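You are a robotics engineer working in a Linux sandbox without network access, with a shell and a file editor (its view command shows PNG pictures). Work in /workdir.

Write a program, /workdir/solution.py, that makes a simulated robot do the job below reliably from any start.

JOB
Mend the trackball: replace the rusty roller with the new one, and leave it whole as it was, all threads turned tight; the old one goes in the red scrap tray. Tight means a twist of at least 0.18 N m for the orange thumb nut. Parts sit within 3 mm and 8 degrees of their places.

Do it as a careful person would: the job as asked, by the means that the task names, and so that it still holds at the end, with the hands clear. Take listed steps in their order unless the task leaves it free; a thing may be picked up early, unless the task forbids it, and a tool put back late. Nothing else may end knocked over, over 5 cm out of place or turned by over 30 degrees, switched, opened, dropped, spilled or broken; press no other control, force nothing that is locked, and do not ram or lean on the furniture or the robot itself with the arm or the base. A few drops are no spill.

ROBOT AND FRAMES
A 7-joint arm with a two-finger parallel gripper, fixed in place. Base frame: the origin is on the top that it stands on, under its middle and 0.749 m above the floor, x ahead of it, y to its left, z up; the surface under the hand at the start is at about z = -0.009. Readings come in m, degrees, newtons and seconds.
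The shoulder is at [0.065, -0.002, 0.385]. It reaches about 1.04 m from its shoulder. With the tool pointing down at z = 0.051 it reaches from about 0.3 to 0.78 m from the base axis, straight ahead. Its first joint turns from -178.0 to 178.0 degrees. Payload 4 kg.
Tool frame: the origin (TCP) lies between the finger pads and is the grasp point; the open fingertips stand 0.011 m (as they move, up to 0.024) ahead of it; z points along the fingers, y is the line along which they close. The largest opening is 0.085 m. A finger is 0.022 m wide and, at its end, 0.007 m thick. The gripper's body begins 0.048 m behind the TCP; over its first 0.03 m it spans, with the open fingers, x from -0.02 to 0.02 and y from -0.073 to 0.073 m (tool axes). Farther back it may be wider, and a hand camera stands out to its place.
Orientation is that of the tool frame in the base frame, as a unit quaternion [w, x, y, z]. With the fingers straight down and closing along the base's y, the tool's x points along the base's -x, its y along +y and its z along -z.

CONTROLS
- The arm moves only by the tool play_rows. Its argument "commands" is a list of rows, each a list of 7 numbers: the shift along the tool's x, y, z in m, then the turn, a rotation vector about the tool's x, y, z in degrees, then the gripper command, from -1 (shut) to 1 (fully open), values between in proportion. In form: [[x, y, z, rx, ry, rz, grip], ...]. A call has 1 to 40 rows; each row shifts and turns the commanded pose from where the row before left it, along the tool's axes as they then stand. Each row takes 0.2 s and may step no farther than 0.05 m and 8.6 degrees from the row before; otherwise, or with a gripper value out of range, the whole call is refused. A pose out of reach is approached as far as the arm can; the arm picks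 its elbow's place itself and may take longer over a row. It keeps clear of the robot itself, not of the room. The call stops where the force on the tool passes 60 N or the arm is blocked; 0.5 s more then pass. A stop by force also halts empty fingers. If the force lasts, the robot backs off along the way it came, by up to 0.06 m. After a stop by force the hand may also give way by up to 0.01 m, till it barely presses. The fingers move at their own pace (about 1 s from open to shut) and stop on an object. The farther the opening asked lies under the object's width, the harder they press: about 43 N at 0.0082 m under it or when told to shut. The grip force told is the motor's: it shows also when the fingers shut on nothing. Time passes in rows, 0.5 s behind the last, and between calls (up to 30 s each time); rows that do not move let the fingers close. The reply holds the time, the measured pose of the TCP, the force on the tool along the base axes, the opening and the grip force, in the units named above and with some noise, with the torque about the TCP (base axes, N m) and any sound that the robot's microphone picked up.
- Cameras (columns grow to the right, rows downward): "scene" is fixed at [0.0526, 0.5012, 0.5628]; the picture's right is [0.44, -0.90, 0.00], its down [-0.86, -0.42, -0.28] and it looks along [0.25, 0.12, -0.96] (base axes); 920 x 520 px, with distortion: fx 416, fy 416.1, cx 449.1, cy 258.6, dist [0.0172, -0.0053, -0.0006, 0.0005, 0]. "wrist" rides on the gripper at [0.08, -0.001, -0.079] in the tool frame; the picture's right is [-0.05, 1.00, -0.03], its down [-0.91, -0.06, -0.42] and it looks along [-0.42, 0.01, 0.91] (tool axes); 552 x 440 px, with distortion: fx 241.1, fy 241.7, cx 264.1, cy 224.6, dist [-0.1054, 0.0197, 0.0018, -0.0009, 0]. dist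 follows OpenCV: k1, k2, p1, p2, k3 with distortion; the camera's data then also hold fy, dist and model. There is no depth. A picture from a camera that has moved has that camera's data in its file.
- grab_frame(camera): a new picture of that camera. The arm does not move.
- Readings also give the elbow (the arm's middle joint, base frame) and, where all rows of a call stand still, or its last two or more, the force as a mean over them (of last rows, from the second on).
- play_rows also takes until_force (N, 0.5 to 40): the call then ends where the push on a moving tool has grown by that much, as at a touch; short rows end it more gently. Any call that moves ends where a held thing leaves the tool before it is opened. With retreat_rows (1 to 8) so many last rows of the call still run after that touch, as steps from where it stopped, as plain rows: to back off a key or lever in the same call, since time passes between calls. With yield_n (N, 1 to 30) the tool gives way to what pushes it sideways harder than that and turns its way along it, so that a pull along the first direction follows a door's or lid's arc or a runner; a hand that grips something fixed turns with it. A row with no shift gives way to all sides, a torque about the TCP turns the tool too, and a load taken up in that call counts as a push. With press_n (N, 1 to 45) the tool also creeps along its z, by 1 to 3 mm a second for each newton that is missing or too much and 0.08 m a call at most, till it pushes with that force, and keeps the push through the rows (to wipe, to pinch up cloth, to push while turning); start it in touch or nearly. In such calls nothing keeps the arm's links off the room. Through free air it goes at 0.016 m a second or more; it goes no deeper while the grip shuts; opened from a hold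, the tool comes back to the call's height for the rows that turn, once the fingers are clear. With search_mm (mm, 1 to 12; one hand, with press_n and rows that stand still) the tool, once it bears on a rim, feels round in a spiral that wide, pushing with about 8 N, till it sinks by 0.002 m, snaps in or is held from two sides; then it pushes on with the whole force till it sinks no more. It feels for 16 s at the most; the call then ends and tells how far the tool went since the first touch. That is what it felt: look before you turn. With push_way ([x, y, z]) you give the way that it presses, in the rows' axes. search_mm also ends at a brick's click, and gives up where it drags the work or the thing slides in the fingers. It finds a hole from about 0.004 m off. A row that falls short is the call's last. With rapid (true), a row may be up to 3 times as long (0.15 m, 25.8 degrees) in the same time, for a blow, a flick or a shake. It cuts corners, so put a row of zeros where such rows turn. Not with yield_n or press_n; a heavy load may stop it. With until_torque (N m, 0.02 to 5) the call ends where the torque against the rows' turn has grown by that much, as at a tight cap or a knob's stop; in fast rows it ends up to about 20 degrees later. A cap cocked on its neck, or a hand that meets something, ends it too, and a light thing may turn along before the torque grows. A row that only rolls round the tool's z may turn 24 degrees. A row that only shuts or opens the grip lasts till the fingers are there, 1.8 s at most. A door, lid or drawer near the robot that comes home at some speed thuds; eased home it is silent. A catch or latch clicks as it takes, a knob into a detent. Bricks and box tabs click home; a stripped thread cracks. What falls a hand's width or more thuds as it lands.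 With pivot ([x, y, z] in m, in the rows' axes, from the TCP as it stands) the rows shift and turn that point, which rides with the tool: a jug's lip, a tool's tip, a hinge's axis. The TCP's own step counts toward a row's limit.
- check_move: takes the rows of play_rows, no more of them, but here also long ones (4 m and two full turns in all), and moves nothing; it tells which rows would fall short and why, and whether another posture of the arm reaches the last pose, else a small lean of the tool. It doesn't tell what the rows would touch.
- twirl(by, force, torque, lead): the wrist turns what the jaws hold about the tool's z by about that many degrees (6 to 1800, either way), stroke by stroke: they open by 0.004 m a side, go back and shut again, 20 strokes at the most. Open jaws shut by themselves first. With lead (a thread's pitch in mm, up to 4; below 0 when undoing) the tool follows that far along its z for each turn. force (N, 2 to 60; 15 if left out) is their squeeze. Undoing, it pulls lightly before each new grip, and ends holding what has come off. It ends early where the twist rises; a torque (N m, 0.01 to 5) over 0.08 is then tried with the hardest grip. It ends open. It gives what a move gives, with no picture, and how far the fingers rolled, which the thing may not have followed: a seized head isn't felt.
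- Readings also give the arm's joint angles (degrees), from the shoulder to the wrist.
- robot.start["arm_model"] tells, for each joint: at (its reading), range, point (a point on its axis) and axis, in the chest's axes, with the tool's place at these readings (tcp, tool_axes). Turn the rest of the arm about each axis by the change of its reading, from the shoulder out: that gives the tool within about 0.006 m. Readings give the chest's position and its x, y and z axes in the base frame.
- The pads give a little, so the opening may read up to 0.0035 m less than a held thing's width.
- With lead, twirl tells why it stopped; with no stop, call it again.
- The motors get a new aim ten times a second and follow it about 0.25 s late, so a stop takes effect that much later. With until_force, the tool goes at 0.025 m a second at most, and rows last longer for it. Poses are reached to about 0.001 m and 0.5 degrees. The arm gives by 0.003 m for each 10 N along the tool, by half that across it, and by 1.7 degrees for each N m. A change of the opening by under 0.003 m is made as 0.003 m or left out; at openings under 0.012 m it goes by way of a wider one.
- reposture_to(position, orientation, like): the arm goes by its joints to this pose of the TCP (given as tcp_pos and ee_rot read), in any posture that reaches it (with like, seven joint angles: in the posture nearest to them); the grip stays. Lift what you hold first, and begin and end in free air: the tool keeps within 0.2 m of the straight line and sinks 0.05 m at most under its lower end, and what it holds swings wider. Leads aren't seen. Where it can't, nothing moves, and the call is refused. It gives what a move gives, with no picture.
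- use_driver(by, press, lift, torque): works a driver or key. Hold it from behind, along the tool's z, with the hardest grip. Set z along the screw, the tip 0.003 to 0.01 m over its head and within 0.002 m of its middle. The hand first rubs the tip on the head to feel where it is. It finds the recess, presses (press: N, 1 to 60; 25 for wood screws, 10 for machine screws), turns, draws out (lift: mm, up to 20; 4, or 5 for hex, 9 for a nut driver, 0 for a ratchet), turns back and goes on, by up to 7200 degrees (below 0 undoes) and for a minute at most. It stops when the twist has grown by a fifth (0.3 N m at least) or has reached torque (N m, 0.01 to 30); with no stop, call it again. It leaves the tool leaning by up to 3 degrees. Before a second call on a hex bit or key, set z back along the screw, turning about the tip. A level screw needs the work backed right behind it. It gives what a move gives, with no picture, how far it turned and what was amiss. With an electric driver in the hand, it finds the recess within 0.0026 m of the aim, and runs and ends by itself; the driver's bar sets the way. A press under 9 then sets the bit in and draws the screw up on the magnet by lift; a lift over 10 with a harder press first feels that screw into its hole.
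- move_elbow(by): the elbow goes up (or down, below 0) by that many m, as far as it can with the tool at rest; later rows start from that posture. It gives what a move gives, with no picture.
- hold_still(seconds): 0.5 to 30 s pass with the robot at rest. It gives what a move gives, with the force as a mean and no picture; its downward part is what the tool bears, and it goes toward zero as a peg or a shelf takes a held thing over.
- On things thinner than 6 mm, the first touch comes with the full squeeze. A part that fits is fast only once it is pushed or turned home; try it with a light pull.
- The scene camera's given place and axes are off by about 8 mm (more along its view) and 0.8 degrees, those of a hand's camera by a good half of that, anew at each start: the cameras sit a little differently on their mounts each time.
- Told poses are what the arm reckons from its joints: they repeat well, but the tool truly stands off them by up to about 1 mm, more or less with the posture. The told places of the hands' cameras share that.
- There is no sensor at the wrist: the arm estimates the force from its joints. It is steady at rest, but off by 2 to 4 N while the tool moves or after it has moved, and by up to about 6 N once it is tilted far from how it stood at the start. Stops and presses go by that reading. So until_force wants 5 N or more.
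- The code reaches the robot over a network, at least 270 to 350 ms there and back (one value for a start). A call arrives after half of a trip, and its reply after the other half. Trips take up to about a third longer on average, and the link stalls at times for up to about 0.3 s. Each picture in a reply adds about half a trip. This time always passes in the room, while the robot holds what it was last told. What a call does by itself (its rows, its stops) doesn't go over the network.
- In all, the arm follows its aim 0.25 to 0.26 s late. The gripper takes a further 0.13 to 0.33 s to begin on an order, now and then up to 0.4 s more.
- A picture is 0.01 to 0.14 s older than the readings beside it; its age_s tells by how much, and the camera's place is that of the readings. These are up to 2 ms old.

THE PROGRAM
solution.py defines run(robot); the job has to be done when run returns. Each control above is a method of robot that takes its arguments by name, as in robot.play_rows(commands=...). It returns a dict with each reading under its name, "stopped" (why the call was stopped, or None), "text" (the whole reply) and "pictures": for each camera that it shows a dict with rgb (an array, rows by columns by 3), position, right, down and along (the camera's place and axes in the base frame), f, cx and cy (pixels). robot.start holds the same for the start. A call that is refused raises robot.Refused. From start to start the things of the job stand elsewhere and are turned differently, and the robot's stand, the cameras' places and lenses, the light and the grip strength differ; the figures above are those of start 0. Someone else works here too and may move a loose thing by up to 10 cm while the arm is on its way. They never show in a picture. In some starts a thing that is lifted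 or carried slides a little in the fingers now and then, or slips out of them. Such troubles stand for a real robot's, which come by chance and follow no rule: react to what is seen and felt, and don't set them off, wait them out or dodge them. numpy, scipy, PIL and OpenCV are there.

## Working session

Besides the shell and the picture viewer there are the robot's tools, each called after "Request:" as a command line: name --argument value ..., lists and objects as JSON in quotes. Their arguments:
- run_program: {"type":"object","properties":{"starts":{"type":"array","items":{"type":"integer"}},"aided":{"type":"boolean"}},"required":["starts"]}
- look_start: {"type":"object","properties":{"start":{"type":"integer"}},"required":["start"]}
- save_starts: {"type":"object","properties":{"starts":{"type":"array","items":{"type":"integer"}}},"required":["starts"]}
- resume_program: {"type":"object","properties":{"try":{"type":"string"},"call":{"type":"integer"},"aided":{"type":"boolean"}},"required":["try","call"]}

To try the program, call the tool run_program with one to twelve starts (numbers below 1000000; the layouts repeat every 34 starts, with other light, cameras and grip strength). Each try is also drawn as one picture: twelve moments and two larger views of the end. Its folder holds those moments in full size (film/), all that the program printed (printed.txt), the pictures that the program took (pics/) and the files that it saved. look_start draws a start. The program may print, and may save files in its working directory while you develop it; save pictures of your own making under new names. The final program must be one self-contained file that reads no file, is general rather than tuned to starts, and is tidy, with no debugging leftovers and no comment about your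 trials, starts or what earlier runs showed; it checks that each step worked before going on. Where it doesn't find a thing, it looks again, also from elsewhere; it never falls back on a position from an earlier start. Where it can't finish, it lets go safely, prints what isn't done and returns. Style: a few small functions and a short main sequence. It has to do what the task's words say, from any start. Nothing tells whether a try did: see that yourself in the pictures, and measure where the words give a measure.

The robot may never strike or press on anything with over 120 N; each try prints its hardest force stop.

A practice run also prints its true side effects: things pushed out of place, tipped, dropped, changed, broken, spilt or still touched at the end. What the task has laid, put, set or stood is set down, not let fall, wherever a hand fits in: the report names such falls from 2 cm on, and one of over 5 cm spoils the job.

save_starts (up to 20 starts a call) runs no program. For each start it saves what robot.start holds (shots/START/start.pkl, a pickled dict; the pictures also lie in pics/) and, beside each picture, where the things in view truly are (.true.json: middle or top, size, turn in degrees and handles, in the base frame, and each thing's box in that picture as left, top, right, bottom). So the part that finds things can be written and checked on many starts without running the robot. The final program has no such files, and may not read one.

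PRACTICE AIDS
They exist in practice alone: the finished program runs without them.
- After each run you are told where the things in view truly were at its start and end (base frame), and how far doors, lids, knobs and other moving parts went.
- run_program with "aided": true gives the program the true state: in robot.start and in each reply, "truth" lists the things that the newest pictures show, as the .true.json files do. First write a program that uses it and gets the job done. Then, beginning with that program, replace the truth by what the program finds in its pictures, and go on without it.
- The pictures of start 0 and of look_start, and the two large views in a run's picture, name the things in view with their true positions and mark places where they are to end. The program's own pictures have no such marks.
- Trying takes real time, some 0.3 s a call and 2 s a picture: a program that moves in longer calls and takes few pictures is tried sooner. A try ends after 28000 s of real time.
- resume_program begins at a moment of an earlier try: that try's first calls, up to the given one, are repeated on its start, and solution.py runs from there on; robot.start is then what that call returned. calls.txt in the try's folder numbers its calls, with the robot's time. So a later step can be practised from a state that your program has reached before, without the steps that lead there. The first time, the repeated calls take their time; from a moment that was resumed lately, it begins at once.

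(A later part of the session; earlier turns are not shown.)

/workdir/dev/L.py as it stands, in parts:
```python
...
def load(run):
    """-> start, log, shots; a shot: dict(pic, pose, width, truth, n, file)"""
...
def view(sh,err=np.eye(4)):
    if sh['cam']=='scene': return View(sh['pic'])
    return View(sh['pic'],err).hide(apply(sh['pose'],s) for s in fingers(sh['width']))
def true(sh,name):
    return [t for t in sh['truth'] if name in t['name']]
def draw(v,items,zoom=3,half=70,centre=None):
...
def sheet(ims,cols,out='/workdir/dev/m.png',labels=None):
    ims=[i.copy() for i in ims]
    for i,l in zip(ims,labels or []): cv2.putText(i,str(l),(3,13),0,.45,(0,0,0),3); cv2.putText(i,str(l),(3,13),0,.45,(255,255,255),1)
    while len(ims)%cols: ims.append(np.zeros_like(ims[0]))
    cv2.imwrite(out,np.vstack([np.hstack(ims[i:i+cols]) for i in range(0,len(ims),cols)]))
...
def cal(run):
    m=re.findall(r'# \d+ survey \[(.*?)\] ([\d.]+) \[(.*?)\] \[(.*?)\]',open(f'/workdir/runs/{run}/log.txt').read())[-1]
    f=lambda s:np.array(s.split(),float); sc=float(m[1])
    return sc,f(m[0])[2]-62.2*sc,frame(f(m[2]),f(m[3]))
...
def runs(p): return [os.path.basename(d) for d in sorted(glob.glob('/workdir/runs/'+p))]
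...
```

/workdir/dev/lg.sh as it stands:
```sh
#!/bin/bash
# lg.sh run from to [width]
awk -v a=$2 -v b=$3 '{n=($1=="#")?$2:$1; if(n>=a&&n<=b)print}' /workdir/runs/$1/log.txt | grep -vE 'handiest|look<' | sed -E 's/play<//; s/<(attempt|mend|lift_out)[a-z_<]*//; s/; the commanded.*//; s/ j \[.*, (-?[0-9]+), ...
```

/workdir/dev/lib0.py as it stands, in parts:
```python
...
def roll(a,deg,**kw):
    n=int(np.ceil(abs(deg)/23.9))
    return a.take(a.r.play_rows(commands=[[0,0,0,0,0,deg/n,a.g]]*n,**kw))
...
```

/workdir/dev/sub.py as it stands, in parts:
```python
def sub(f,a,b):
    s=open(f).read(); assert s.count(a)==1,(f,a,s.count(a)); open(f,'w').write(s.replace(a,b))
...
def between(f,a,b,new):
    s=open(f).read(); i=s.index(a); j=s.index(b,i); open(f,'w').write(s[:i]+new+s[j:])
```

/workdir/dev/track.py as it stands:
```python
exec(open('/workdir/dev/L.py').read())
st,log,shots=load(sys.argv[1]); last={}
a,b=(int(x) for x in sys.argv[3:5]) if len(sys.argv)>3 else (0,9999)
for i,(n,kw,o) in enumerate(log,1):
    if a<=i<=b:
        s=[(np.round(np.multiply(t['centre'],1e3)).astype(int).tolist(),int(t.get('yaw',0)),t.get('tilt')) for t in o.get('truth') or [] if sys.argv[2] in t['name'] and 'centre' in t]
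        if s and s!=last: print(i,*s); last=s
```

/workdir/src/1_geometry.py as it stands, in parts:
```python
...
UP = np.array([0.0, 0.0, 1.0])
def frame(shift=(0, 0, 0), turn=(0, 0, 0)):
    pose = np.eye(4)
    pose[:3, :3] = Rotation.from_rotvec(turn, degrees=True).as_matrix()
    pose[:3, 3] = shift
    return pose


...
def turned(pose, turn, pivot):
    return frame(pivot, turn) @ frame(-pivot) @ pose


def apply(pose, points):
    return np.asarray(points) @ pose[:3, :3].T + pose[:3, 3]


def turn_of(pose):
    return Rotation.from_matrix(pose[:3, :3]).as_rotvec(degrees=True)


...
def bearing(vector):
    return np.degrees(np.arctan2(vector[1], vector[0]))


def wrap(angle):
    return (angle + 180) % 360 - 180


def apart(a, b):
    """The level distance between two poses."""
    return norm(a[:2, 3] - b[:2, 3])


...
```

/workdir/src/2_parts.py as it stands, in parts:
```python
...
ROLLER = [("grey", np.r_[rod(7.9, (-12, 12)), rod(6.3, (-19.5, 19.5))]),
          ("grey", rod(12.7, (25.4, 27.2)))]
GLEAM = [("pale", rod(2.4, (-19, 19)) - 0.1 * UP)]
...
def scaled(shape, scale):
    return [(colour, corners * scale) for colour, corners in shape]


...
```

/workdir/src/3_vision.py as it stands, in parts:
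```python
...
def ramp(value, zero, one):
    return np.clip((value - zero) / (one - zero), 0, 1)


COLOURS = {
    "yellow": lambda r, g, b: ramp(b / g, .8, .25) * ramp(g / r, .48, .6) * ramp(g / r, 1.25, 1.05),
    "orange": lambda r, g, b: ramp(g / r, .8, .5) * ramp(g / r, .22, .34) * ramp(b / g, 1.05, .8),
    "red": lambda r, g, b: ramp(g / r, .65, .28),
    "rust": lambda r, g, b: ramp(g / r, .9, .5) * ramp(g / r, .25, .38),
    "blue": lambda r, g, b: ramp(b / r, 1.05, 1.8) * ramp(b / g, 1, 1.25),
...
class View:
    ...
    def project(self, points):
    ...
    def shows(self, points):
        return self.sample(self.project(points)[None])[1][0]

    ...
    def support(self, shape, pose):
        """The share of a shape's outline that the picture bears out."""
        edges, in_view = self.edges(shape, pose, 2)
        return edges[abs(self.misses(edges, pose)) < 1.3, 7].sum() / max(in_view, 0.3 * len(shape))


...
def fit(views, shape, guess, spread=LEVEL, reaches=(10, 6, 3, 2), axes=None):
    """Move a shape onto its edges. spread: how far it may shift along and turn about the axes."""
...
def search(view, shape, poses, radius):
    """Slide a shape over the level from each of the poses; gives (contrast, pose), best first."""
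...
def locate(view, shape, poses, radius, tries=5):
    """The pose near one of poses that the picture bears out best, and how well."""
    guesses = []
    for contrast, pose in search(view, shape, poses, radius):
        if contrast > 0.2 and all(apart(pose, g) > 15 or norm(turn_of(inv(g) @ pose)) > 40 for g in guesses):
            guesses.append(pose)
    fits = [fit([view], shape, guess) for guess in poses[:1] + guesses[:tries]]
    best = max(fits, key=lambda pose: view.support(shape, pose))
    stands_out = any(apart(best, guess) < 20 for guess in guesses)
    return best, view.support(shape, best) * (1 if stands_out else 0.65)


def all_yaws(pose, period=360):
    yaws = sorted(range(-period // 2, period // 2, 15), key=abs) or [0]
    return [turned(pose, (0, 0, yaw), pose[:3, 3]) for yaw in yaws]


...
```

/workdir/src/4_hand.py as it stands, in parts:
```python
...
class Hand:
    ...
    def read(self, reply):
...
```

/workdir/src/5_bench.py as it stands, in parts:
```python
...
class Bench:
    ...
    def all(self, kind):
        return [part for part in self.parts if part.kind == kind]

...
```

```bash
cd /workdir && dev/lg.sh 025_start13 192 250 170 | cut -c1-170 | grep -v 'travel<' | head -60
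```

```text
193 t549 settle<take 4 {'until_force': 15} [612.1,585.0,52.0] F [-1.0,1.2,-0.5] T -0.26 w28.7 j 49,-16
194 t550 feel<take 5 {'until_force': 12} [617.9,589.2,30.2] F [-1.6,1.8,0.1] T -0.35 w28.7 j 51,-16
195 t552 set_fingers<take 1  [617.8,589.0,29.6] F [-1.72,1.56,-0.1] T -0.32 w15.2 j 51,-16
196 t554 lift_out<take_off<bring 5  [618.3,589.2,44.5] F [-0.6,1.9,-3.4] T -0.39 w15.2 j 51,-16
  # 200 spot_for 43 
  # 202 grasp new roller [-2.9  0.   6.8] [0. 0. 0.] 0.24 0.27 at [307.4,268.0,119.6] y-0 err [6.4,-0.0,-5.4] dy180 tilt159
203 t579 settle<lower<set_down 4 {'until_force': 15} [300.5,268.7,50.5] F [-0.3,0.9,0.7] T -0.22 w15.2 j -12,-90
204 t583 feel<lower<set_down<park 23 {'until_force': 7} [300.7,268.9,26.1] F [0.1,1.4,2.6] T -0.34 w15.2 j -16,-93 STOP 16: force
  # 204 lower new roller [0.7 0.5 7.9] 
205 t584 set_fingers<release<set_down 1  [300.4,268.5,26.0] F [0.12,1.26,1.38] T -0.26 w28.1 j -16,-93
206 t586 release<set_down<park 3  [292.0,268.8,49.6] F [0.1,1.1,-1.6] T -0.42 w28.1 j -13,-92
207 t588 rise<reach_for 4  [292.4,268.2,143.5] F [-0.7,0.8,-0.2] T -0.25 w28.1 j 6,-88
208 t589 set_fingers<reach_for 1  [292.5,268.5,143.3] F [-0.68,0.87,-0.15] T -0.26 w60.1 j 6,-88
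  # 210 spot new roller 0.57 at [298.1,268.5,2.7] y1 err [-4.9,-0.5,-0.3] dy-179 tilt156
212 t600 settle<take 4 {'until_force': 15} [291.4,267.8,46.6] F [-0.2,0.6,1.7] T -0.39 w28.1 j 4,-66
213 t601 settle<take 2  [292.4,268.4,46.9] F [-0.2,0.3,1.2] T -0.21 w28.1 j 4,-65
214 t603 feel<take 6 {'until_force': 12} [292.8,267.9,18.6] F [-0.1,1.9,1.5] T -0.35 w28.1 j 0,-65
215 t605 set_fingers<take 1  [292.6,268.3,19.4] F [0.33,1.4,1.36] T -0.46 w15.5 j 0,-65
216 t607 lift_out<bring<put_in 5  [293.0,268.4,33.9] F [0.3,0.1,-1.7] T -0.22 w15.5 j 2,-65
  # 218 spot trackball 0.85 at [229.1,451.4,0.8] y-151 err [-0.9,-0.6,-29.2] dy-0 tilt0
  # 220 grasp new roller [ 0.2 -0.   2.8] [ 0.  0. -0.] 0.2 0.28 at [212.0,475.2,122.9] y-151 err [2.0,1.2,-3.1] dy-179 tilt157
221 t622 settle<lower<put_in 4 {'until_force': 15} [215.0,474.7,59.4] F [-0.2,0.2,1.6] T -0.25 w15.2 j 50,82
222 t624 settle<lower<put_in 2  [215.3,476.9,59.1] F [0.1,0.3,0.4] T -0.13 w15.2 j 50,82
223 t625 settle<lower<put_in 2  [215.4,476.9,59.0] F [-0.1,0.2,0.6] T -0.18 w15.2 j 50,82
224 t626 settle<lower<put_in 2  [215.5,475.3,59.6] F [0.2,0.9,0.1] T -0.08 w15.2 j 50,82
225 t628 feel<lower<put_in 16 {'until_force': 7} [214.9,475.5,49.4] F [0.0,0.4,2.7] T -0.15 w15.2 j 50,81 STOP 8: force
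  # 225 lower new roller [-0.2 -0.7  8.2] 
226 t630 settle<lower<put_in 2 {'until_force': 15} [213.7,476.2,58.9] F [0.9,0.9,-0.8] T -0.35 w15.2 j 51,82
227 t631 settle<lower<put_in 2  [212.9,475.4,59.7] F [1.0,0.7,-0.1] T -0.41 w15.2 j 50,81
228 t632 settle<lower<put_in 2  [214.3,475.3,59.4] F [0.1,0.5,0.6] T -0.49 w15.2 j 50,82
229 t633 settle<lower<put_in 2  [213.1,475.5,58.8] F [0.1,0.4,0.9] T -0.32 w15.2 j 51,82
230 t636 feel<lower<put_in 15 {'until_force': 7} [213.4,475.1,48.8] F [0.0,-0.3,3.1] T -0.24 w15.2 j 50,81 STOP 8: force
  # 230 lower new roller [-0.3 -0.3  7.6] 
231 t637 settle<lower<put_in 2 {'until_force': 15} [216.9,477.1,59.7] F [-0.6,-0.5,-1.3] T -0.48 w15.2 j 50,83
232 t640 feel<lower<put_in 16 {'until_force': 7} [216.6,477.0,50.2] F [-0.8,-0.1,2.2] T -0.46 w15.2 j 50,82 STOP 7: force
  # 232 lower new roller [0.1 0.  9. ] 
233 t641 settle<lower<put_in 2 {'until_force': 15} [215.8,475.0,59.0] F [-0.2,1.3,-1.5] T -0.36 w15.2 j 50,82
234 t643 feel<lower<put_in 15 {'until_force': 7} [215.1,476.1,49.5] F [-0.3,1.0,2.4] T -0.23 w15.2 j 49,81 STOP 7: force
  # 234 lower new roller [-0.6  1.1  8.3] 
235 t645 settle<lower<put_in 2 {'until_force': 15} [214.8,475.9,58.8] F [-0.4,0.5,-0.5] T -0.33 w15.2 j 50,82
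236 t646 settle<lower<put_in 2  [214.7,477.4,59.8] F [0.2,0.1,-0.6] T -0.21 w15.2 j 50,82
237 t648 feel<lower<put_in 16 {'until_force': 7} [214.3,476.9,51.2] F [1.0,-1.9,0.7] T -0.13 w15.2 j 50,82 STOP 7: force
  # 237 lower new roller [-0.1 -0.5 10. ] 
238 t650 settle<lower<put_in 2 {'until_force': 15} [212.6,475.9,59.0] F [-0.5,0.9,-1.0] T -0.41 w15.2 j 50,82
239 t651 settle<lower<put_in 2  [211.4,474.6,59.8] F [-0.1,1.4,-1.2] T -0.33 w15.2 j 50,81
240 t652 settle<lower<put_in 2  [213.0,474.8,59.2] F [-0.8,1.2,-0.5] T -0.48 w15.2 j 50,81
241 t653 settle<lower<put_in 2  [212.1,474.0,59.0] F [-0.7,1.0,0.3] T -0.31 w15.2 j 50,82
242 t656 feel<lower<put_in 15 {'until_force': 7} [212.5,474.7,48.5] F [-0.5,0.7,2.5] T -0.26 w15.2 j 49,81 STOP 8: force
  # 242 lower new roller [0.3 0.  7.3] 
243 t657 settle<lower<put_in 2 {'until_force': 15} [217.7,476.8,59.4] F [-1.3,0.6,-0.8] T -0.07 w15.2 j 50,83
244 t658 settle<lower<put_in 2  [217.8,478.4,59.3] F [-0.7,0.4,-0.1] T -0.37 w15.2 j 50,83
245 t660 settle<lower<put_in 2  [218.5,477.8,59.0] F [-0.8,1.0,0.1] T -0.28 w15.2 j 50,83
246 t661 settle<lower<put_in 2  [217.0,477.6,59.6] F [-0.6,1.2,-0.1] T -0.32 w15.2 j 50,82
247 t663 feel<lower<put_in 16 {'until_force': 7} [218.0,477.3,50.3] F [-0.1,0.3,1.2] T -0.17 w15.2 j 49,82 STOP 7: force
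  # 247 lower new roller [ 0.1 -0.4  9.1] 
  # 247 TROUBLE the new roller does not go into its place 
  # 247 STEP put_in new roller 
248 t665 rise<free_hand 4  [217.4,477.8,143.4] F [-0.1,1.3,-0.7] T -0.3 w15.2 j 57,89
  # 250 grasp new roller [ 0.2 -0.  -4.6] [-0. -0.  0.] 0.01 0.07 at [306.3,272.5,130.8] y90 err [-0.7,-3.5,5.8] dy-180 tilt157
```

```bash
cd /workdir && cat dev/ds.sh; dev/ds.sh 4 runs/025_start13/d176* runs/025_start13/d191* runs/025_start13/d210* runs/025_start13/d220* runs/025_start13/d264* runs/025_start13/d311* runs/025_start11/d215_ins* runs/025_start14/d231*
```

```text
#!/bin/bash
# ds.sh cols glob...
cd /workdir; c=$1; shift; python3 - "$c" "$@" <<'P'
import sys,cv2,numpy as np,os
cols=int(sys.argv[1]); ims=[]
for f in [f for f in sys.argv[2:] if os.path.exists(f)]:
    i=cv2.imread(f); i=cv2.resize(i,(min(300,1800//cols),)*2,interpolation=cv2.INTER_AREA); l=f.split('start')[-1].replace('.png','').replace('/d',' ')
    cv2.putText(i,l,(3,13),0,.42,(0,0,0),3); cv2.putText(i,l,(3,13),0,.42,(255,255,255),1); ims.append(i)
while len(ims)%cols: ims.append(np.zeros_like(ims[0]))
cv2.imwrite('dev/m.png',np.vstack([np.hstack(ims[i:i+cols]) for i in range(0,len(ims),cols)]))
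P
```

View /workdir/dev/m.png

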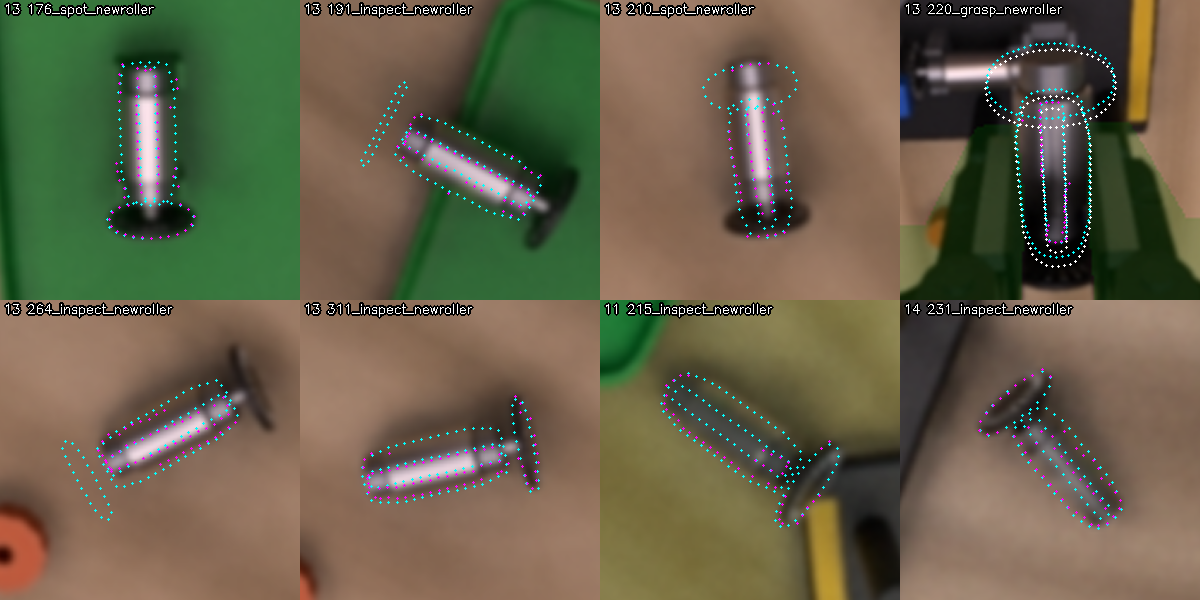

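```bash
cd /workdir; nproc; cat dev/t_b.py; echo ------; cat dev/t_f.py; grep -l 'inspect [a-z]* roller' runs/*/log.txt | wc -l; grep -h 'inspect [a-z]* roller' runs/*/log.txt | wc -l
```

```text
2
exec(open('/workdir/dev/L.py').read())
ims=[];lab=[]
def DBG(tag,*a):
    if tag in('inspect','hunt'):
        k=corners_of(a[0].shape); print('  ',tag,apply(a[2],(k.min(0)+k.max(0))/2).round(1),round(bearing(a[2][:,0])),*a[3:]); ims.append(draw(a[1],[(a[0].shape,a[2])],2,50)); lab.append(tag)
    else: print('  ',tag,*a)
S=('optical',A_SENSOR); N=('new roller',A_ROLLER); R=('rusty roller',THE_RUSTY)
for run,n,(name,model) in eval(sys.argv[1]):
    b,shots,err=bench_at(run,n); i=[s['n'] for s in shots].index(n)
    b.add_part(A_SENSOR,SENSOR_SEATS[0 if run[4:] in('start1','start10') and model is A_SENSOR else 1])
    t=max(true(shots[i],name),key=lambda t:t['tilt']); p=np.multiply(t['centre'],1e3); print(run,p,t['yaw'],t['tilt'])
    part=b.add_part(model); part.pose=frame(p+[20,20,100])
    it=iter(shots[i-1:i+1]); b.hand.look=lambda:view(next(it),err)
    if b.inspect(part,frame(p+[10,-10,0])) and part.toppled:
        b.spot_of=lambda q:b.below(frame(p))
        def take(way,tool): print('   take',way.width.round(1),tool[:3,3],tool[:3,1],tool[:3,2])
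        b.take=take; b.set_down=lambda g:print('   rest',g[0][2,:3]); stand_up(b,part)
sheet(ims,6,labels=lab)
------
exec(open('/workdir/dev/L.py').read())
for run in runs('021*'):
    st,log,shots=load(run); sc,tz,err=cal(run); out=[]
    for name,m,tn,z in (('sensor',SENSOR,'optical',0),('thumb nut',NUT,'thumb',0),('new roller',A_ROLLER.shape,'new roller',20)):
        n=marks(run,'spot '+name)[-1]; s=[s for s in shots if s['n']==n][0]
        t=min(true(s,tn),key=lambda t:norm(np.multiply(t['centre'][:2],1e3)-s['pose'][:2,3])); p=np.multiply(t['centre'],1e3)
        sh=scaled(m,sc); P,sup=locate(view(s,err),sh,all_yaws(frame((p[0]+9,p[1]-7,tz+z*sc)),0 if m is NUT else 360),30); k=corners_of(sh)
        out+=[round(sup,2),(apply(P,(k.min(0)+k.max(0))/2)-p)[:2].round(1),round(wrap(bearing(P[:,0])-t['yaw']))*(m is not NUT),'|']
    print(run,*out)
16
110
```

```bash
cd /workdir && cat > dev/mk_roll.py <<'E'
exec(open('/workdir/dev/L.py').read())
out=[]
for run in runs('02[0-5]*'):
    try: st,log,shots=load(run); sc,tz,err=cal(run)
    except Exception as e: continue
    txt=open(f'/workdir/runs/{run}/log.txt').read()
    for tag,pat in (('inspect','inspect (new|rusty) roller'),('hunt','hunt (new|rusty) roller'),('spot','spot (new|rusty) roller')):
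        for n,kind in sorted(set(re.findall(r'# (\d+) '+pat,txt))):
            n=int(n); i=[s['n'] for s in shots].index(n); t=true(shots[i],kind+' roller')
            if not t: continue
            t=t[0]; p=np.multiply(t['centre'],1e3)
            if tag!='hunt' and norm(p[:2]-shots[i]['pose'][:2,3])>70: continue
            out.append(dict(run=run,n=n,tag=tag,kind=kind,p=p,yaw=t['yaw'],tilt=t['tilt'],sc=sc,tz=tz,err=err,shots=shots[i-(tag=='inspect'):i+1]))
pickle.dump(out,open('/workdir/dev/roll.pkl','wb'))
import collections
print(collections.Counter((o['tag'],o['kind']) for o in out))
for o in out:
    if o['tag']=='inspect': print(o['run'],o['n'],o['kind'],o['p'],round(o['p'][2]-o['tz']),o['yaw'],o['tilt'])
E
python3 dev/mk_roll.py
python3 - <<'E'
import cv2,numpy as np
ims=[cv2.resize(cv2.imread(f'/workdir/shots/{i}/pics/000_scene.png'),(184,104),interpolation=cv2.INTER_AREA) for i in range(34)]
ims+=[ims[0]*0]*2
cv2.imwrite('/workdir/dev/m.png',np.vstack([np.hstack(ims[i:i+6]) for i in range(0,36,6)]))
E
```

```text
Counter({('hunt', 'new'): 120, ('spot', 'new'): 78, ('hunt', 'rusty'): 48, ('inspect', 'rusty'): 23, ('inspect', 'new'): 22, ('spot', 'rusty'): 10})
022_start11 258 rusty [392. 380.  17.] 26 159.0 23
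022_start11 268 rusty [392. 380.  17.] 26 159.0 23
022_start11 301 rusty [392. 380.  17.] 26 159.0 23
022_start11 307 rusty [392. 380.  17.] 26 159.0 23
022_start11 339 rusty [392. 380.  17.] 26 159.0 23
022_start11 345 rusty [392. 380.  17.] 26 159.0 23
022_start11 374 rusty [392. 380.  17.] 26 159.0 23
022_start8 191 rusty [425. 403.   5.] 11 31.0 8
022_start8 250 new [314. 223.  19.] 25 -6.0 82
022_start8 260 new [314. 223.  19.] 25 -6.0 82
022_start8 276 new [314. 223.  19.] 25 -6.0 82
022_start8 298 new [314. 223.  19.] 25 -6.0 82
022_start8 304 new [314. 223.  19.] 25 -6.0 82
022_start8 316 new [314. 223.  19.] 25 -6.0 82
023_start10 174 rusty [ 321. -400.   32.] 32 83.0 0
023_start10 201 rusty [ 321. -400.   32.] 32 83.0 0
023_start11 203 rusty [387. 382.  17.] 26 158.0 24
023_start11 214 rusty [387. 382.  17.] 26 158.0 24
023_start11 226 rusty [387. 382.  17.] 26 158.0 24
023_start11 239 rusty [387. 382.  17.] 26 158.0 24
023_start13 171 rusty [214. 474.  25.] 32 -151.0 0
023_start13 208 new [498. 624.   8.] 15 -145.0 55
023_start13 219 new [498. 624.   8.] 15 -145.0 55
023_start13 231 new [500. 622.   7.] 14 -143.0 45
023_start13 277 new [500. 622.   7.] 14 -133.0 45
023_start14 171 rusty [788.   6.   7.] 15 -3.0 77
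023_start8 192 new [207. 246.   4.] 10 96.0 90
023_start8 203 new [207. 246.   4.] 10 96.0 90
023_start8 214 new [207. 246.   4.] 10 96.0 90
023_start8 225 new [207. 246.   4.] 10 96.0 90
024_start11 207 rusty [388. 381.  17.] 26 159.0 7
024_start11 218 rusty [388. 381.  17.] 26 159.0 7
024_start11 229 rusty [388. 381.  17.] 26 159.0 7
024_start11 240 rusty [388. 381.  17.] 26 159.0 7
024_start13 170 rusty [213. 475.  25.] 32 -152.0 0
024_start14 170 rusty [807.  20.   7.] 14 174.0 167
025_start11 215 new [535. 397.   8.] 17 -154.0 26
025_start11 233 new [535. 397.   8.] 17 -154.0 26
025_start11 253 new [535. 397.   8.] 17 -154.0 26
025_start11 267 new [535. 397.   8.] 17 -154.0 26
025_start13 191 new [621. 589.  12.] 19 -145.0 156
025_start13 264 new [307. 275.   3.] 10 -90.0 156
025_start13 311 new [308. 273.   4.] 11 -105.0 155
025_start14 170 rusty [467.  -4.  24.] 31 -7.0 90
025_start14 231 new [346.   4.   3.] 10 -34.0 96
```

View /workdir/dev/m.png

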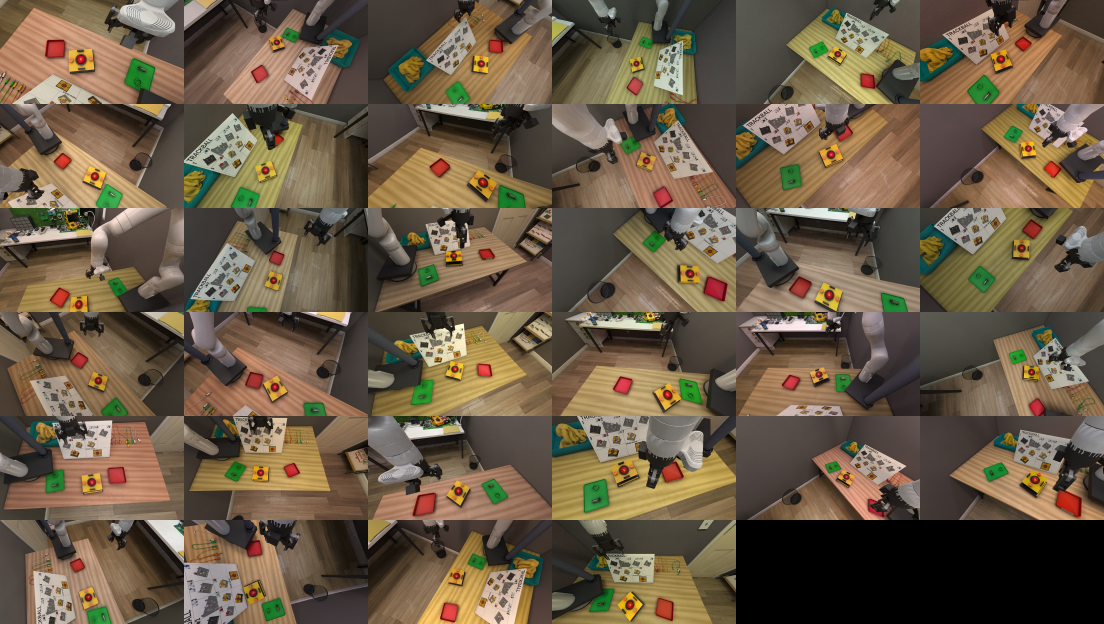

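```bash
cd /workdir && cat > dev/t_g.py <<'E'
exec(open('/workdir/dev/L.py').read())
D=pickle.load(open('/workdir/dev/roll.pkl','rb'))
seen=set(); ims=[];lab=[]
for o in sorted(D,key=lambda o:min(norm(o['p']-view(s).pose[:3,3]) for s in o['shots'])):
    key=(o['run'],o['kind'],tuple((o['p']/8).round()))
    if key in seen or (o['tilt']==0 and o['kind']=='new' and o['run'] not in('021_start4','021_start7')): continue
    for s in o['shots']:
        v=view(s,o['err'])
        if v.shows(o['p'][None])[0]:
            seen.add(key); d=norm(o['p']-v.pose[:3,3]); h=45*230/d
            ims.append(cv2.resize(draw(v,[],80/h,h,v.project(o['p'])),(160,160))); lab.append(o['run'][1:].replace('start','')+' %d z%d'%(o['n'],o['p'][2]-o['tz'])); break
sheet(ims,7,labels=lab)
E
python3 dev/t_g.py
```

```text
(no output)
```

View /workdir/dev/m.png

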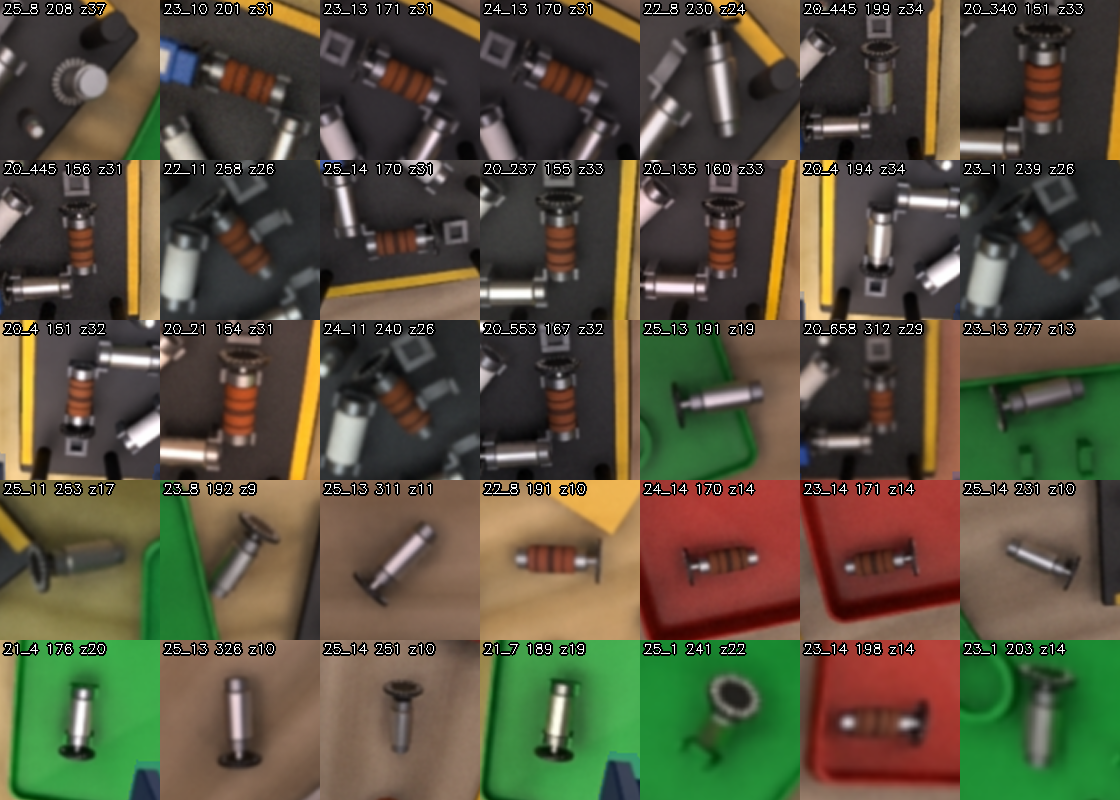

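```bash
cd /workdir && cat > dev/t_h.py <<'E'
exec(open('/workdir/dev/L.py').read())
D=pickle.load(open('/workdir/dev/roll.pkl','rb'))
S=[o for o in D if o['kind']=='new' and (o['run'],o['n']) in [('025_start13',191),('025_start13',264),('025_start13',311),('025_start13',210),('025_start13',326),('025_start14',231),('025_start14',251),('025_start11',215),('023_start8',192),('023_start13',277),('021_start4',176),('021_start7',189)]]
ims=[];lab=[]
for o in S:
    vs=[view(s,o['err']) for s in o['shots']]; sh=scaled(GLEAM+ROLLER,o['sc'])
    G=frame(o['p'],(0,0,o['yaw']))@frame(turn=(0,-7*(o['tilt']>0),0))@frame((-3.85*o['sc'],0,0))
    P=fit(vs,sh,G,(2,2,3*(len(vs)>1),10,10,4),(4,3,2))
    print(o['run'],o['n'],(P-G)[:3,3],[[round(v.support([s],P),2) for s in sh]+[round(v.support(sh,P),2)] for v in vs])
    for v in vs: ims.append(draw(v,[(sh,P)],2.2,45)); lab.append(o['n'])
sheet(ims,7,labels=lab)
E
python3 dev/t_h.py
```

```text
021_start4 176 [-0.8   0.54  0.  ] [[np.float64(1.0), np.float64(0.5), np.float64(0.83), np.float64(0.82)]]
021_start7 189 [-1.7   0.76  0.  ] [[np.float64(0.96), np.float64(0.65), np.float64(0.79), np.float64(0.8)]]
023_start13 277 [-1.74  1.28  2.31] [[np.float64(0.67), np.float64(0.44), np.float64(0.5), np.float64(0.54)], [np.float64(0.71), np.float64(0.52), np.float64(0.45), np.float64(0.56)]]
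023_start8 192 [-0.52 -0.94  2.6 ] [[np.float64(0.67), np.float64(0.51), np.float64(0.72), np.float64(0.63)], [np.float64(0.97), np.float64(0.8), np.float64(0.76), np.float64(0.85)]]
025_start11 215 [-0.68  0.49 -1.79] [[np.float64(0.12), np.float64(0.51), np.float64(0.46), np.float64(0.39)], [np.float64(0.11), np.float64(0.48), np.float64(0.44), np.float64(0.34)]]
025_start11 215 [ 0.66  0.3  -0.  ] [[np.float64(0.16), np.float64(0.4), np.float64(0.46), np.float64(0.34)]]
025_start13 191 [-1.7   1.    3.94] [[np.float64(0.97), np.float64(0.48), np.float64(0.58), np.float64(0.68)], [np.float64(0.92), np.float64(0.27), np.float64(0.5), np.float64(0.56)]]
025_start13 264 [-1.81  0.12  2.78] [[np.float64(0.97), np.float64(0.34), np.float64(0.78), np.float64(0.7)], [np.float64(0.97), np.float64(0.21), np.float64(0.67), np.float64(0.62)]]
025_start13 311 [-1.15  0.43  2.75] [[np.float64(1.0), np.float64(0.52), np.float64(0.61), np.float64(0.71)], [np.float64(0.97), np.float64(0.09), np.float64(0.54), np.float64(0.54)]]
025_start13 210 [-0.72 -0.59 -0.  ] [[np.float64(0.94), np.float64(0.66), np.float64(0.74), np.float64(0.82)]]
025_start13 326 [-1.83 -0.01  0.  ] [[np.float64(0.94), np.float64(0.37), np.float64(0.77), np.float64(0.71)]]
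025_start14 231 [ 0.92 -0.08  1.45] [[np.float64(1.0), np.float64(0.5), np.float64(0.56), np.float64(0.69)], [np.float64(0.52), np.float64(0.68), np.float64(0.6), np.float64(0.6)]]
025_start14 251 [ 0.61 -0.8   0.  ] [[np.float64(0.84), np.float64(0.66), np.float64(0.81), np.float64(0.84)]]
```

View /workdir/dev/m.png

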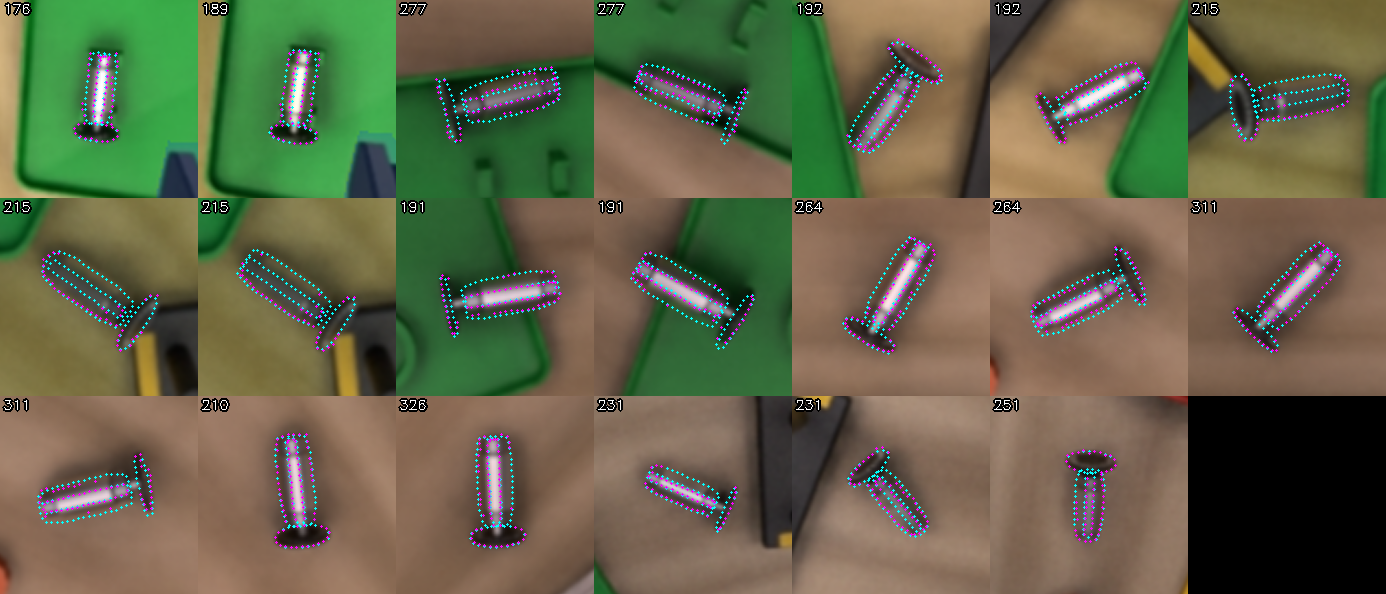

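```bash
cd /workdir && cat > dev/t_h.py <<'E'
exec(open('/workdir/dev/L.py').read())
D=pickle.load(open('/workdir/dev/roll.pkl','rb'))
K=[('025_start13',191),('025_start13',264),('025_start13',210),('025_start13',326),('025_start14',231),('025_start14',251),('025_start11',215),('023_start8',192),('023_start13',277),('022_start8',191),('021_start4',176),('021_start7',189),('025_start13',176)]
S=[[o for o in D if (o['run'],o['n'])==k and o['tag']!='hunt'][0] for k in K]
COLOURS['s6']=lambda r,g,b:ramp(np.log(np.maximum(np.maximum(r,g)-.6*b,1)),5,3)
COLOURS['s8']=lambda r,g,b:ramp(np.log(np.maximum(np.maximum(r,g)-.8*b,1)),4.9,2.7)
COLOURS['s4']=lambda r,g,b:ramp(np.log(np.maximum(np.maximum(r,g)-.4*b,1)),5.2,3.3)
for cb,cw in (('grey','grey'),('s8','s8'),('s6','s6'),('s4','s4'),('s6','dark')):
  print(cb,cw); out=[]
  for o in S:
    v=view(o['shots'][-1],o['err']); sh=scaled(GLEAM*(o['kind']=='new')+[(cb,ROLLER[0][1]),(cw,ROLLER[1][1])],o['sc'])
    G=frame(o['p']+[8,-9,0],(0,0,o['yaw']+173))@frame(turn=(0,-7*(o['tilt']>0),0))
    P,s=locate(v,sh,all_yaws(G),70); c=search(v,sh,all_yaws(G),70)[0]
    out.append('%d:%.2f c%.2f e%.0f y%d'%(o['n'],s,c[0],norm((apply(P,[3.85*o['sc'],0,0])-o['p'])[:2]),wrap(bearing(P[:,0])-o['yaw'])))
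  print(' | '.join(out))
E
python3 dev/t_h.py
```

```text
grey grey
191:0.55 c0.26 e3 y3 | 264:0.64 c0.35 e3 y0 | 210:0.77 c0.33 e1 y0 | 326:0.70 c0.32 e2 y0 | 231:0.23 c0.28 e3 y-178 | 251:0.82 c0.29 e1 y0 | 215:0.31 c0.33 e1 y-7 | 192:0.84 c0.44 e1 y0 | 277:0.50 c0.24 e3 y0 | 191:0.45 c0.38 e4 y177 | 176:0.82 c0.62 e1 y0 | 189:0.76 c0.50 e2 y0 | 176:0.71 c0.31 e2 y0
s8 s8
191:0.13 c0.16 e8 y179 | 264:0.25 c0.20 e109 y24 | 210:0.13 c0.20 e23 y101 | 326:0.15 c0.18 e8 y177 | 231:0.64 c0.24 e1 y-2 | 251:0.81 c0.23 e1 y0 | 215:0.34 c0.29 e3 y-1 | 192:0.38 c0.28 e8 y-176 | 277:0.44 c0.23 e3 y177 | 191:0.40 c0.33 e78 y176 | 176:0.84 c0.30 e1 y0 | 189:0.76 c0.21 e2 y0 | 176:0.71 c0.21 e2 y0
s6 s6
191:0.12 c0.19 e8 y179 | 264:0.10 c0.18 e8 y175 | 210:0.29 c0.21 e7 y179 | 326:0.13 c0.18 e8 y177 | 231:0.60 c0.23 e1 y-2 | 251:0.82 c0.20 e1 y0 | 215:0.27 c0.28 e52 y126 | 192:0.37 c0.27 e6 y-175 | 277:0.11 c0.18 e8 y177 | 191:0.36 c0.32 e72 y-53 | 176:0.76 c0.22 e1 y0 | 189:0.23 c0.22 e9 y178 | 176:0.24 c0.21 e9 y179
s4 s4
191:0.25 c0.23 e8 y4 | 264:0.10 c0.18 e8 y174 | 210:0.29 c0.21 e7 y179 | 326:0.14 c0.18 e8 y177 | 231:0.22 c0.22 e3 y177 | 251:0.27 c0.19 e4 y179 | 215:0.27 c0.26 e52 y126 | 192:0.32 c0.26 e6 y-175 | 277:0.11 c0.17 e8 y175 | 191:0.39 c0.32 e84 y-32 | 176:0.28 c0.21 e6 y179 | 189:0.23 c0.22 e9 y178 | 176:0.22 c0.20 e8 y179
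s6 dark
191:0.13 c0.18 e8 y179 | 264:0.10 c0.16 e7 y175 | 210:0.32 c0.16 e3 y-179 | 326:0.15 c0.14 e8 y178 | 231:0.25 c0.20 e3 y179 | 251:0.27 c0.19 e2 y178 | 215:0.14 c0.18 e16 y179 | 192:0.32 c0.19 e15 y-176 | 277:0.14 c0.18 e8 y175 | 191:0.27 c0.22 e85 y-28 | 176:0.44 c0.15 e2 y-179 | 189:0.16 c0.14 e9 y179 | 176:0.14 c0.15 e8 y179
```

```bash
cd /workdir && cat dev/sub.py && python3 - <<'E'
exec(open('dev/sub.py').read())
sub(V,'''    best = max(fits, key=lambda pose: view.support(shape, pose))
    stands_out''','''    best = max(fits, key=lambda pose: view.support(shape, pose))
    end_for_end = fit([view], shape, turned(best, 180 * UP, best[:3, 3]), reaches=(4, 3, 2))
    best = max(best, end_for_end, key=lambda pose: view.support(shape, pose) + 0.05 * (pose is best))
    stands_out''')
E
sed -i "s/^for cb,cw in .*/COLOURS['mx']=lambda r,g,b:(COLOURS['grey'](r,g,b)*2+COLOURS['s6'](r,g,b))\/2\nCOLOURS['lg']=lambda r,g,b:ramp(np.log(np.maximum(np.maximum(r,g)-b,0)+10),4.8,2.8)\nfor cb,cw in (('grey','grey'),('grey','s6'),('mx','mx'),('lg','lg')):/" dev/t_h.py; python3 dev/t_h.py
```

```text
def sub(f,a,b):
    s=open(f).read(); assert s.count(a)==1,(f,a,s.count(a)); open(f,'w').write(s.replace(a,b))
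G,P,V,H,B,J=['/workdir/src/'+x+'.py' for x in '1_geometry 2_parts 3_vision 4_hand 5_bench 6_job'.split()]
def between(f,a,b,new):
    s=open(f).read(); i=s.index(a); j=s.index(b,i); open(f,'w').write(s[:i]+new+s[j:])
grey grey
191:0.55 c0.26 e3 y3 | 264:0.64 c0.35 e3 y0 | 210:0.77 c0.33 e1 y0 | 326:0.70 c0.32 e2 y0 | 231:0.23 c0.28 e3 y-178 | 251:0.82 c0.29 e1 y0 | 215:0.31 c0.33 e1 y-7 | 192:0.84 c0.44 e1 y0 | 277:0.50 c0.24 e3 y0 | 191:0.45 c0.38 e4 y177 | 176:0.82 c0.62 e1 y0 | 189:0.76 c0.50 e2 y0 | 176:0.71 c0.31 e2 y0
grey s6
191:0.52 c0.28 e3 y3 | 264:0.65 c0.20 e3 y0 | 210:0.87 c0.25 e1 y0 | 326:0.78 c0.23 e2 y0 | 231:0.22 c0.21 e3 y-179 | 251:0.26 c0.19 e4 y-179 | 215:0.35 c0.22 e2 y-6 | 192:0.83 c0.27 e1 y0 | 277:0.53 c0.25 e3 y0 | 191:0.35 c0.22 e86 y-39 | 176:0.85 c0.43 e1 y0 | 189:0.81 c0.37 e2 y0 | 176:0.73 c0.28 e2 y0
mx mx
191:0.55 c0.30 e3 y4 | 264:0.30 c0.42 e105 y-155 | 210:0.88 c0.37 e1 y0 | 326:0.81 c0.36 e2 y0 | 231:0.63 c0.37 e1 y-2 | 251:0.88 c0.36 e1 y0 | 215:0.38 c0.47 e1 y-7 | 192:0.84 c0.50 e1 y0 | 277:0.45 c0.32 e3 y177 | 191:0.51 c0.54 e4 y-178 | 176:0.86 c0.72 e1 y0 | 189:0.81 c0.57 e2 y0 | 176:0.73 c0.37 e2 y0
lg lg
191:0.58 c0.31 e3 y3 | 264:0.55 c0.27 e3 y0 | 210:0.73 c0.28 e1 y0 | 326:0.68 c0.26 e2 y0 | 231:0.68 c0.26 e1 y-1 | 251:0.83 c0.26 e1 y0 | 215:0.37 c0.29 e1 y-8 | 192:0.84 c0.39 e1 y0 | 277:0.54 c0.30 e3 y1 | 191:0.37 c0.32 e81 y-23 | 176:0.82 c0.50 e1 y0 | 189:0.76 c0.31 e2 y0 | 176:0.75 c0.34 e2 y0
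```

```bash
cd /workdir && python3 - <<'E'
exec(open('dev/sub.py').read())
between(V,'def locate(','def all_yaws','''def locate(view, shape, poses, radius, tries=5):
    """The pose near one of poses that the picture bears out best, and how well."""
    def best_fit(starts):
        fits = [fit([view], shape, start, reaches=reaches)
                for start in starts for reaches in ((10, 6, 3, 2), (4, 3, 2))]
        return max(fits, key=lambda pose: view.support(shape, pose))

    guesses = []
    for contrast, pose in search(view, shape, poses, radius):
        if contrast > 0.2 and all(apart(pose, g) > 15 or norm(turn_of(inv(g) @ pose)) > 40 for g in guesses):
            guesses.append(pose)
    best = best_fit(poses[:1] + guesses[:tries])
    end_for_end = best_fit([turned(best, 180 * UP, best[:3, 3])])
    if view.support(shape, end_for_end) > view.support(shape, best) + 0.1:
        best = end_for_end
    stands_out = any(apart(best, guess) < 20 for guess in guesses)
    return best, view.support(shape, best) * (1 if stands_out else 0.65)


''')
E
time python3 dev/t_h.py
```

```text
grey grey
191:0.55 c0.26 e3 y3 | 264:0.66 c0.35 e3 y0 | 210:0.77 c0.33 e1 y0 | 326:0.71 c0.32 e2 y0 | 231:0.38 c0.28 e1 y-1 | 251:0.82 c0.29 e1 y0 | 215:0.34 c0.33 e1 y-7 | 192:0.84 c0.44 e1 y0 | 277:0.53 c0.24 e3 y0 | 191:0.45 c0.38 e4 y177 | 176:0.82 c0.62 e1 y0 | 189:0.78 c0.50 e2 y0 | 176:0.72 c0.31 e2 y0
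grey s6
191:0.54 c0.28 e3 y4 | 264:0.66 c0.20 e3 y0 | 210:0.87 c0.25 e1 y0 | 326:0.78 c0.23 e2 y0 | 231:0.39 c0.21 e1 y-2 | 251:0.52 c0.19 e1 y0 | 215:0.35 c0.22 e2 y-6 | 192:0.83 c0.27 e1 y0 | 277:0.56 c0.25 e3 y0 | 191:0.35 c0.22 e86 y-39 | 176:0.85 c0.43 e1 y0 | 189:0.81 c0.37 e2 y0 | 176:0.74 c0.28 e2 y0
mx mx
191:0.56 c0.30 e3 y3 | 264:0.33 c0.42 e105 y-155 | 210:0.89 c0.37 e1 y0 | 326:0.81 c0.36 e2 y0 | 231:0.64 c0.37 e1 y-2 | 251:0.88 c0.36 e1 y0 | 215:0.39 c0.47 e1 y-7 | 192:0.84 c0.50 e1 y0 | 277:0.56 c0.32 e3 y0 | 191:0.51 c0.54 e4 y-178 | 176:0.87 c0.72 e1 y0 | 189:0.83 c0.57 e2 y0 | 176:0.73 c0.37 e2 y0
lg lg
191:0.59 c0.31 e3 y4 | 264:0.55 c0.27 e3 y0 | 210:0.73 c0.28 e1 y0 | 326:0.68 c0.26 e2 y0 | 231:0.68 c0.26 e1 y-1 | 251:0.83 c0.26 e1 y0 | 215:0.37 c0.29 e1 y-8 | 192:0.84 c0.39 e1 y0 | 277:0.54 c0.30 e3 y1 | 191:0.37 c0.32 e81 y-23 | 176:0.83 c0.50 e1 y0 | 189:0.77 c0.31 e2 y0 | 176:0.75 c0.34 e2 y0
real	0m31.025s
user	0m30.741s
sys	0m0.276s
```

```bash
cd /workdir && for f in runs/*/log.txt; do awk -v r=$(basename $(dirname $f)) '/STEP/{s=$4" "$5" "$6} /left the tool/&&!/TROUBLE/{match($0,/stopped in row [0-9]+/); print r,$1,$2,s,substr($3,1,40),substr($0,RSTART,RLENGTH)}' $f; done; for r in runs/0[12]*; do grep -c 'lower ' $r/log.txt; done | paste -sd+ | bc
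```

```text
020_start340 274 t646 screw_on thumb nut play<travel<find<bring stopped in row 8
023_start14 207 t605 scrap rusty roller play<set_fingers<take<stand_up stopped in row 1
025_start13 183 t511 put_in new roller play<travel<_ftravel<find stopped in row 5
025_start13 302 t790 put_in new roller play<settle<lower<set_down stopped in row 3
025_start14 162 t452 scrap rusty roller play<travel<_ftravel<find stopped in row 5bash: bc: command not found
grep: runs/010_start0/log.txt: No such file or directory
grep: runs/011_start0/log.txt: No such file or directory
grep: runs/012_start0/log.txt: No such file or directory
grep: runs/013_start0/log.txt: No such file or directory
grep: runs/014_start0/log.txt: No such file or directory
grep: runs/015_start0/log.txt: No such file or directory
```

```bash
cd /workdir && for r in runs/0[12]*; do [ -f $r/log.txt ] && echo -n "$(basename $r | sed 's/start//'):$(grep -c ' grasp ' $r/log.txt) "; done; echo; cat dev/slides.py; dev/lg.sh 025_start13 299 303 170;  dev/lg.sh 025_start14 158 163 170; python3 dev/track.py 025_start14 'rusty roller' 155 165
```

```text
016_1:0 016_13:0 016_2:0 016_21:0 016_29:0 016_30:0 016_4:0 016_8:0 017_1:10 017_2:12 017_30:4 017_7:6 018_1:9 018_2:9 018_7:9 018_8:9 019_21:12 019_29:12 019_30:12 019_4:12 020_135:12 020_21:12 020_237:12 020_340:14 020_4:7 020_445:7 020_553:12 020_658:12 021_2:12 021_29:12 021_30:12 021_340:12 021_4:12 021_445:12 021_658:12 021_7:12 022_1:5 022_10:7 022_11:5 022_13:4 022_8:6 022_9:12 023_1:11 023_10:5 023_11:5 023_13:6 023_14:5 023_8:6 024_1:6 024_10:9 024_11:5 024_13:6 024_14:6 024_8:6 025_1:6 025_10:9 025_11:6 025_13:27 025_14:12 025_8:6 
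exec(open('/workdir/dev/L.py').read())
import re
def P(o):
    T=frame(np.multiply(o['tcp_pos'],1e3)); T[:3,:3]=Rotation.from_quat(np.roll(o['ee_rot'],-1)).as_matrix(); return T
for d in sorted(glob.glob('/workdir/runs/'+sys.argv[1])):
    st,log,shots=load(os.path.basename(d)); out=[]
    for m in re.finditer(r'# (\d+) grasp ([a-z ]+?) [\[\d-]',open(d+'/log.txt').read()):
        n,name=int(m[1]),{'ball':'red ball'}.get(m[2],m[2])
        sh=[s for s in shots if s['n']<=n][-1]
        k=n-1
        while not(log[k][0]=='play_rows' and log[k][1]['commands'][-1][6]>-1): k-=1
        b=[s for s in shots if s['n']<=k+1][-1]; G=P([o for _,_,o in log[k+1:] if 'tcp_pos' in o][0])
        near=lambda s,T:min(true(s,name),key=lambda t:norm(np.multiply(t['centre'],1e3)-T[:3,3]))
        try: t0,t1=near(b,G),near(sh,sh['pose'])
        except ValueError: continue
        e=apply(inv(sh['pose']),np.multiply(t1['centre'],1e3))-apply(inv(G),np.multiply(t0['centre'],1e3))
        if norm(e)>1.6 or len(sys.argv)>2: out.append('%d %s %s t%s'%(n,name[-6:],e.round().astype(int).tolist(),t1['tilt']))
    print(d[-7:],'; '.join(out))
299 t780 rise<free_hand 4  [216.5,476.5,143.4] F [-0.3,1.0,-0.8] T -0.28 w15.2 j 51,86
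300 t785 travel<_ftravel<set_down 23  [306.1,268.6,142.2] F [-0.1,2.4,0.3] T -0.34 w15.2 j 30,0
  # 301 grasp new roller [ 0. -0.  3.] [ 0.  0. -0.] 0.05 0.07 at [307.0,272.0,123.2] y75 err [1.0,8.0,-0.8] dy-180 tilt157
302 t790 settle<lower<set_down 4 {'until_force': 15} [305.8,268.8,61.7] F [0.4,0.8,2.3] T -0.39 w0.0 j 16,-6 STOP 3: the held thing left the tool
  # 302 TROUBLE a move ended early (STOP 3: the held thing left the tool
  # 302 STEP put_in new roller 
303 t792 set_fingers<free_hand 1  [305.6,268.7,61.5] F [0.27,0.84,2.29] T -0.39 w28.7 j 16,-6
158 t445 settle<take 3 {'until_force': 15} [464.9,-4.1,65.9] F [0.1,-0.6,1.0] T 0.03 w28.3 j 19,-21
159 t447 feel<take 5 {'until_force': 12} [465.8,-5.2,41.3] F [1.0,-0.9,-0.7] T -0.22 w28.3 j 16,-21
160 t449 set_fingers<take 1  [465.6,-4.4,41.2] F [1.1,-0.07,-0.79] T -0.18 w15.2 j 16,-20
161 t450 lift_out<scrap 5  [465.5,-4.4,56.3] F [1.0,0.9,-3.0] T -0.1 w15.2 j 18,-20
162 t452 travel<_ftravel<find 19  [504.0,-1.1,143.3] F [1.4,0.0,1.3] T -0.19 w0.0 j 35,-17 STOP 5: the held thing left the tool
  # 162 TROUBLE a move ended early (STOP 5: the held thing left the tool
  # 162 STEP scrap rusty roller 
163 t454 set_fingers<free_hand 1  [504.0,-0.9,143.1] F [1.62,-0.1,1.01] T -0.21 w28.9 j 35,-17
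155 ([467, -4, 24], -7, 0)
161 ([467, -4, 39], -7, 0)
162 ([467, -4, 24], -7, 90)
```

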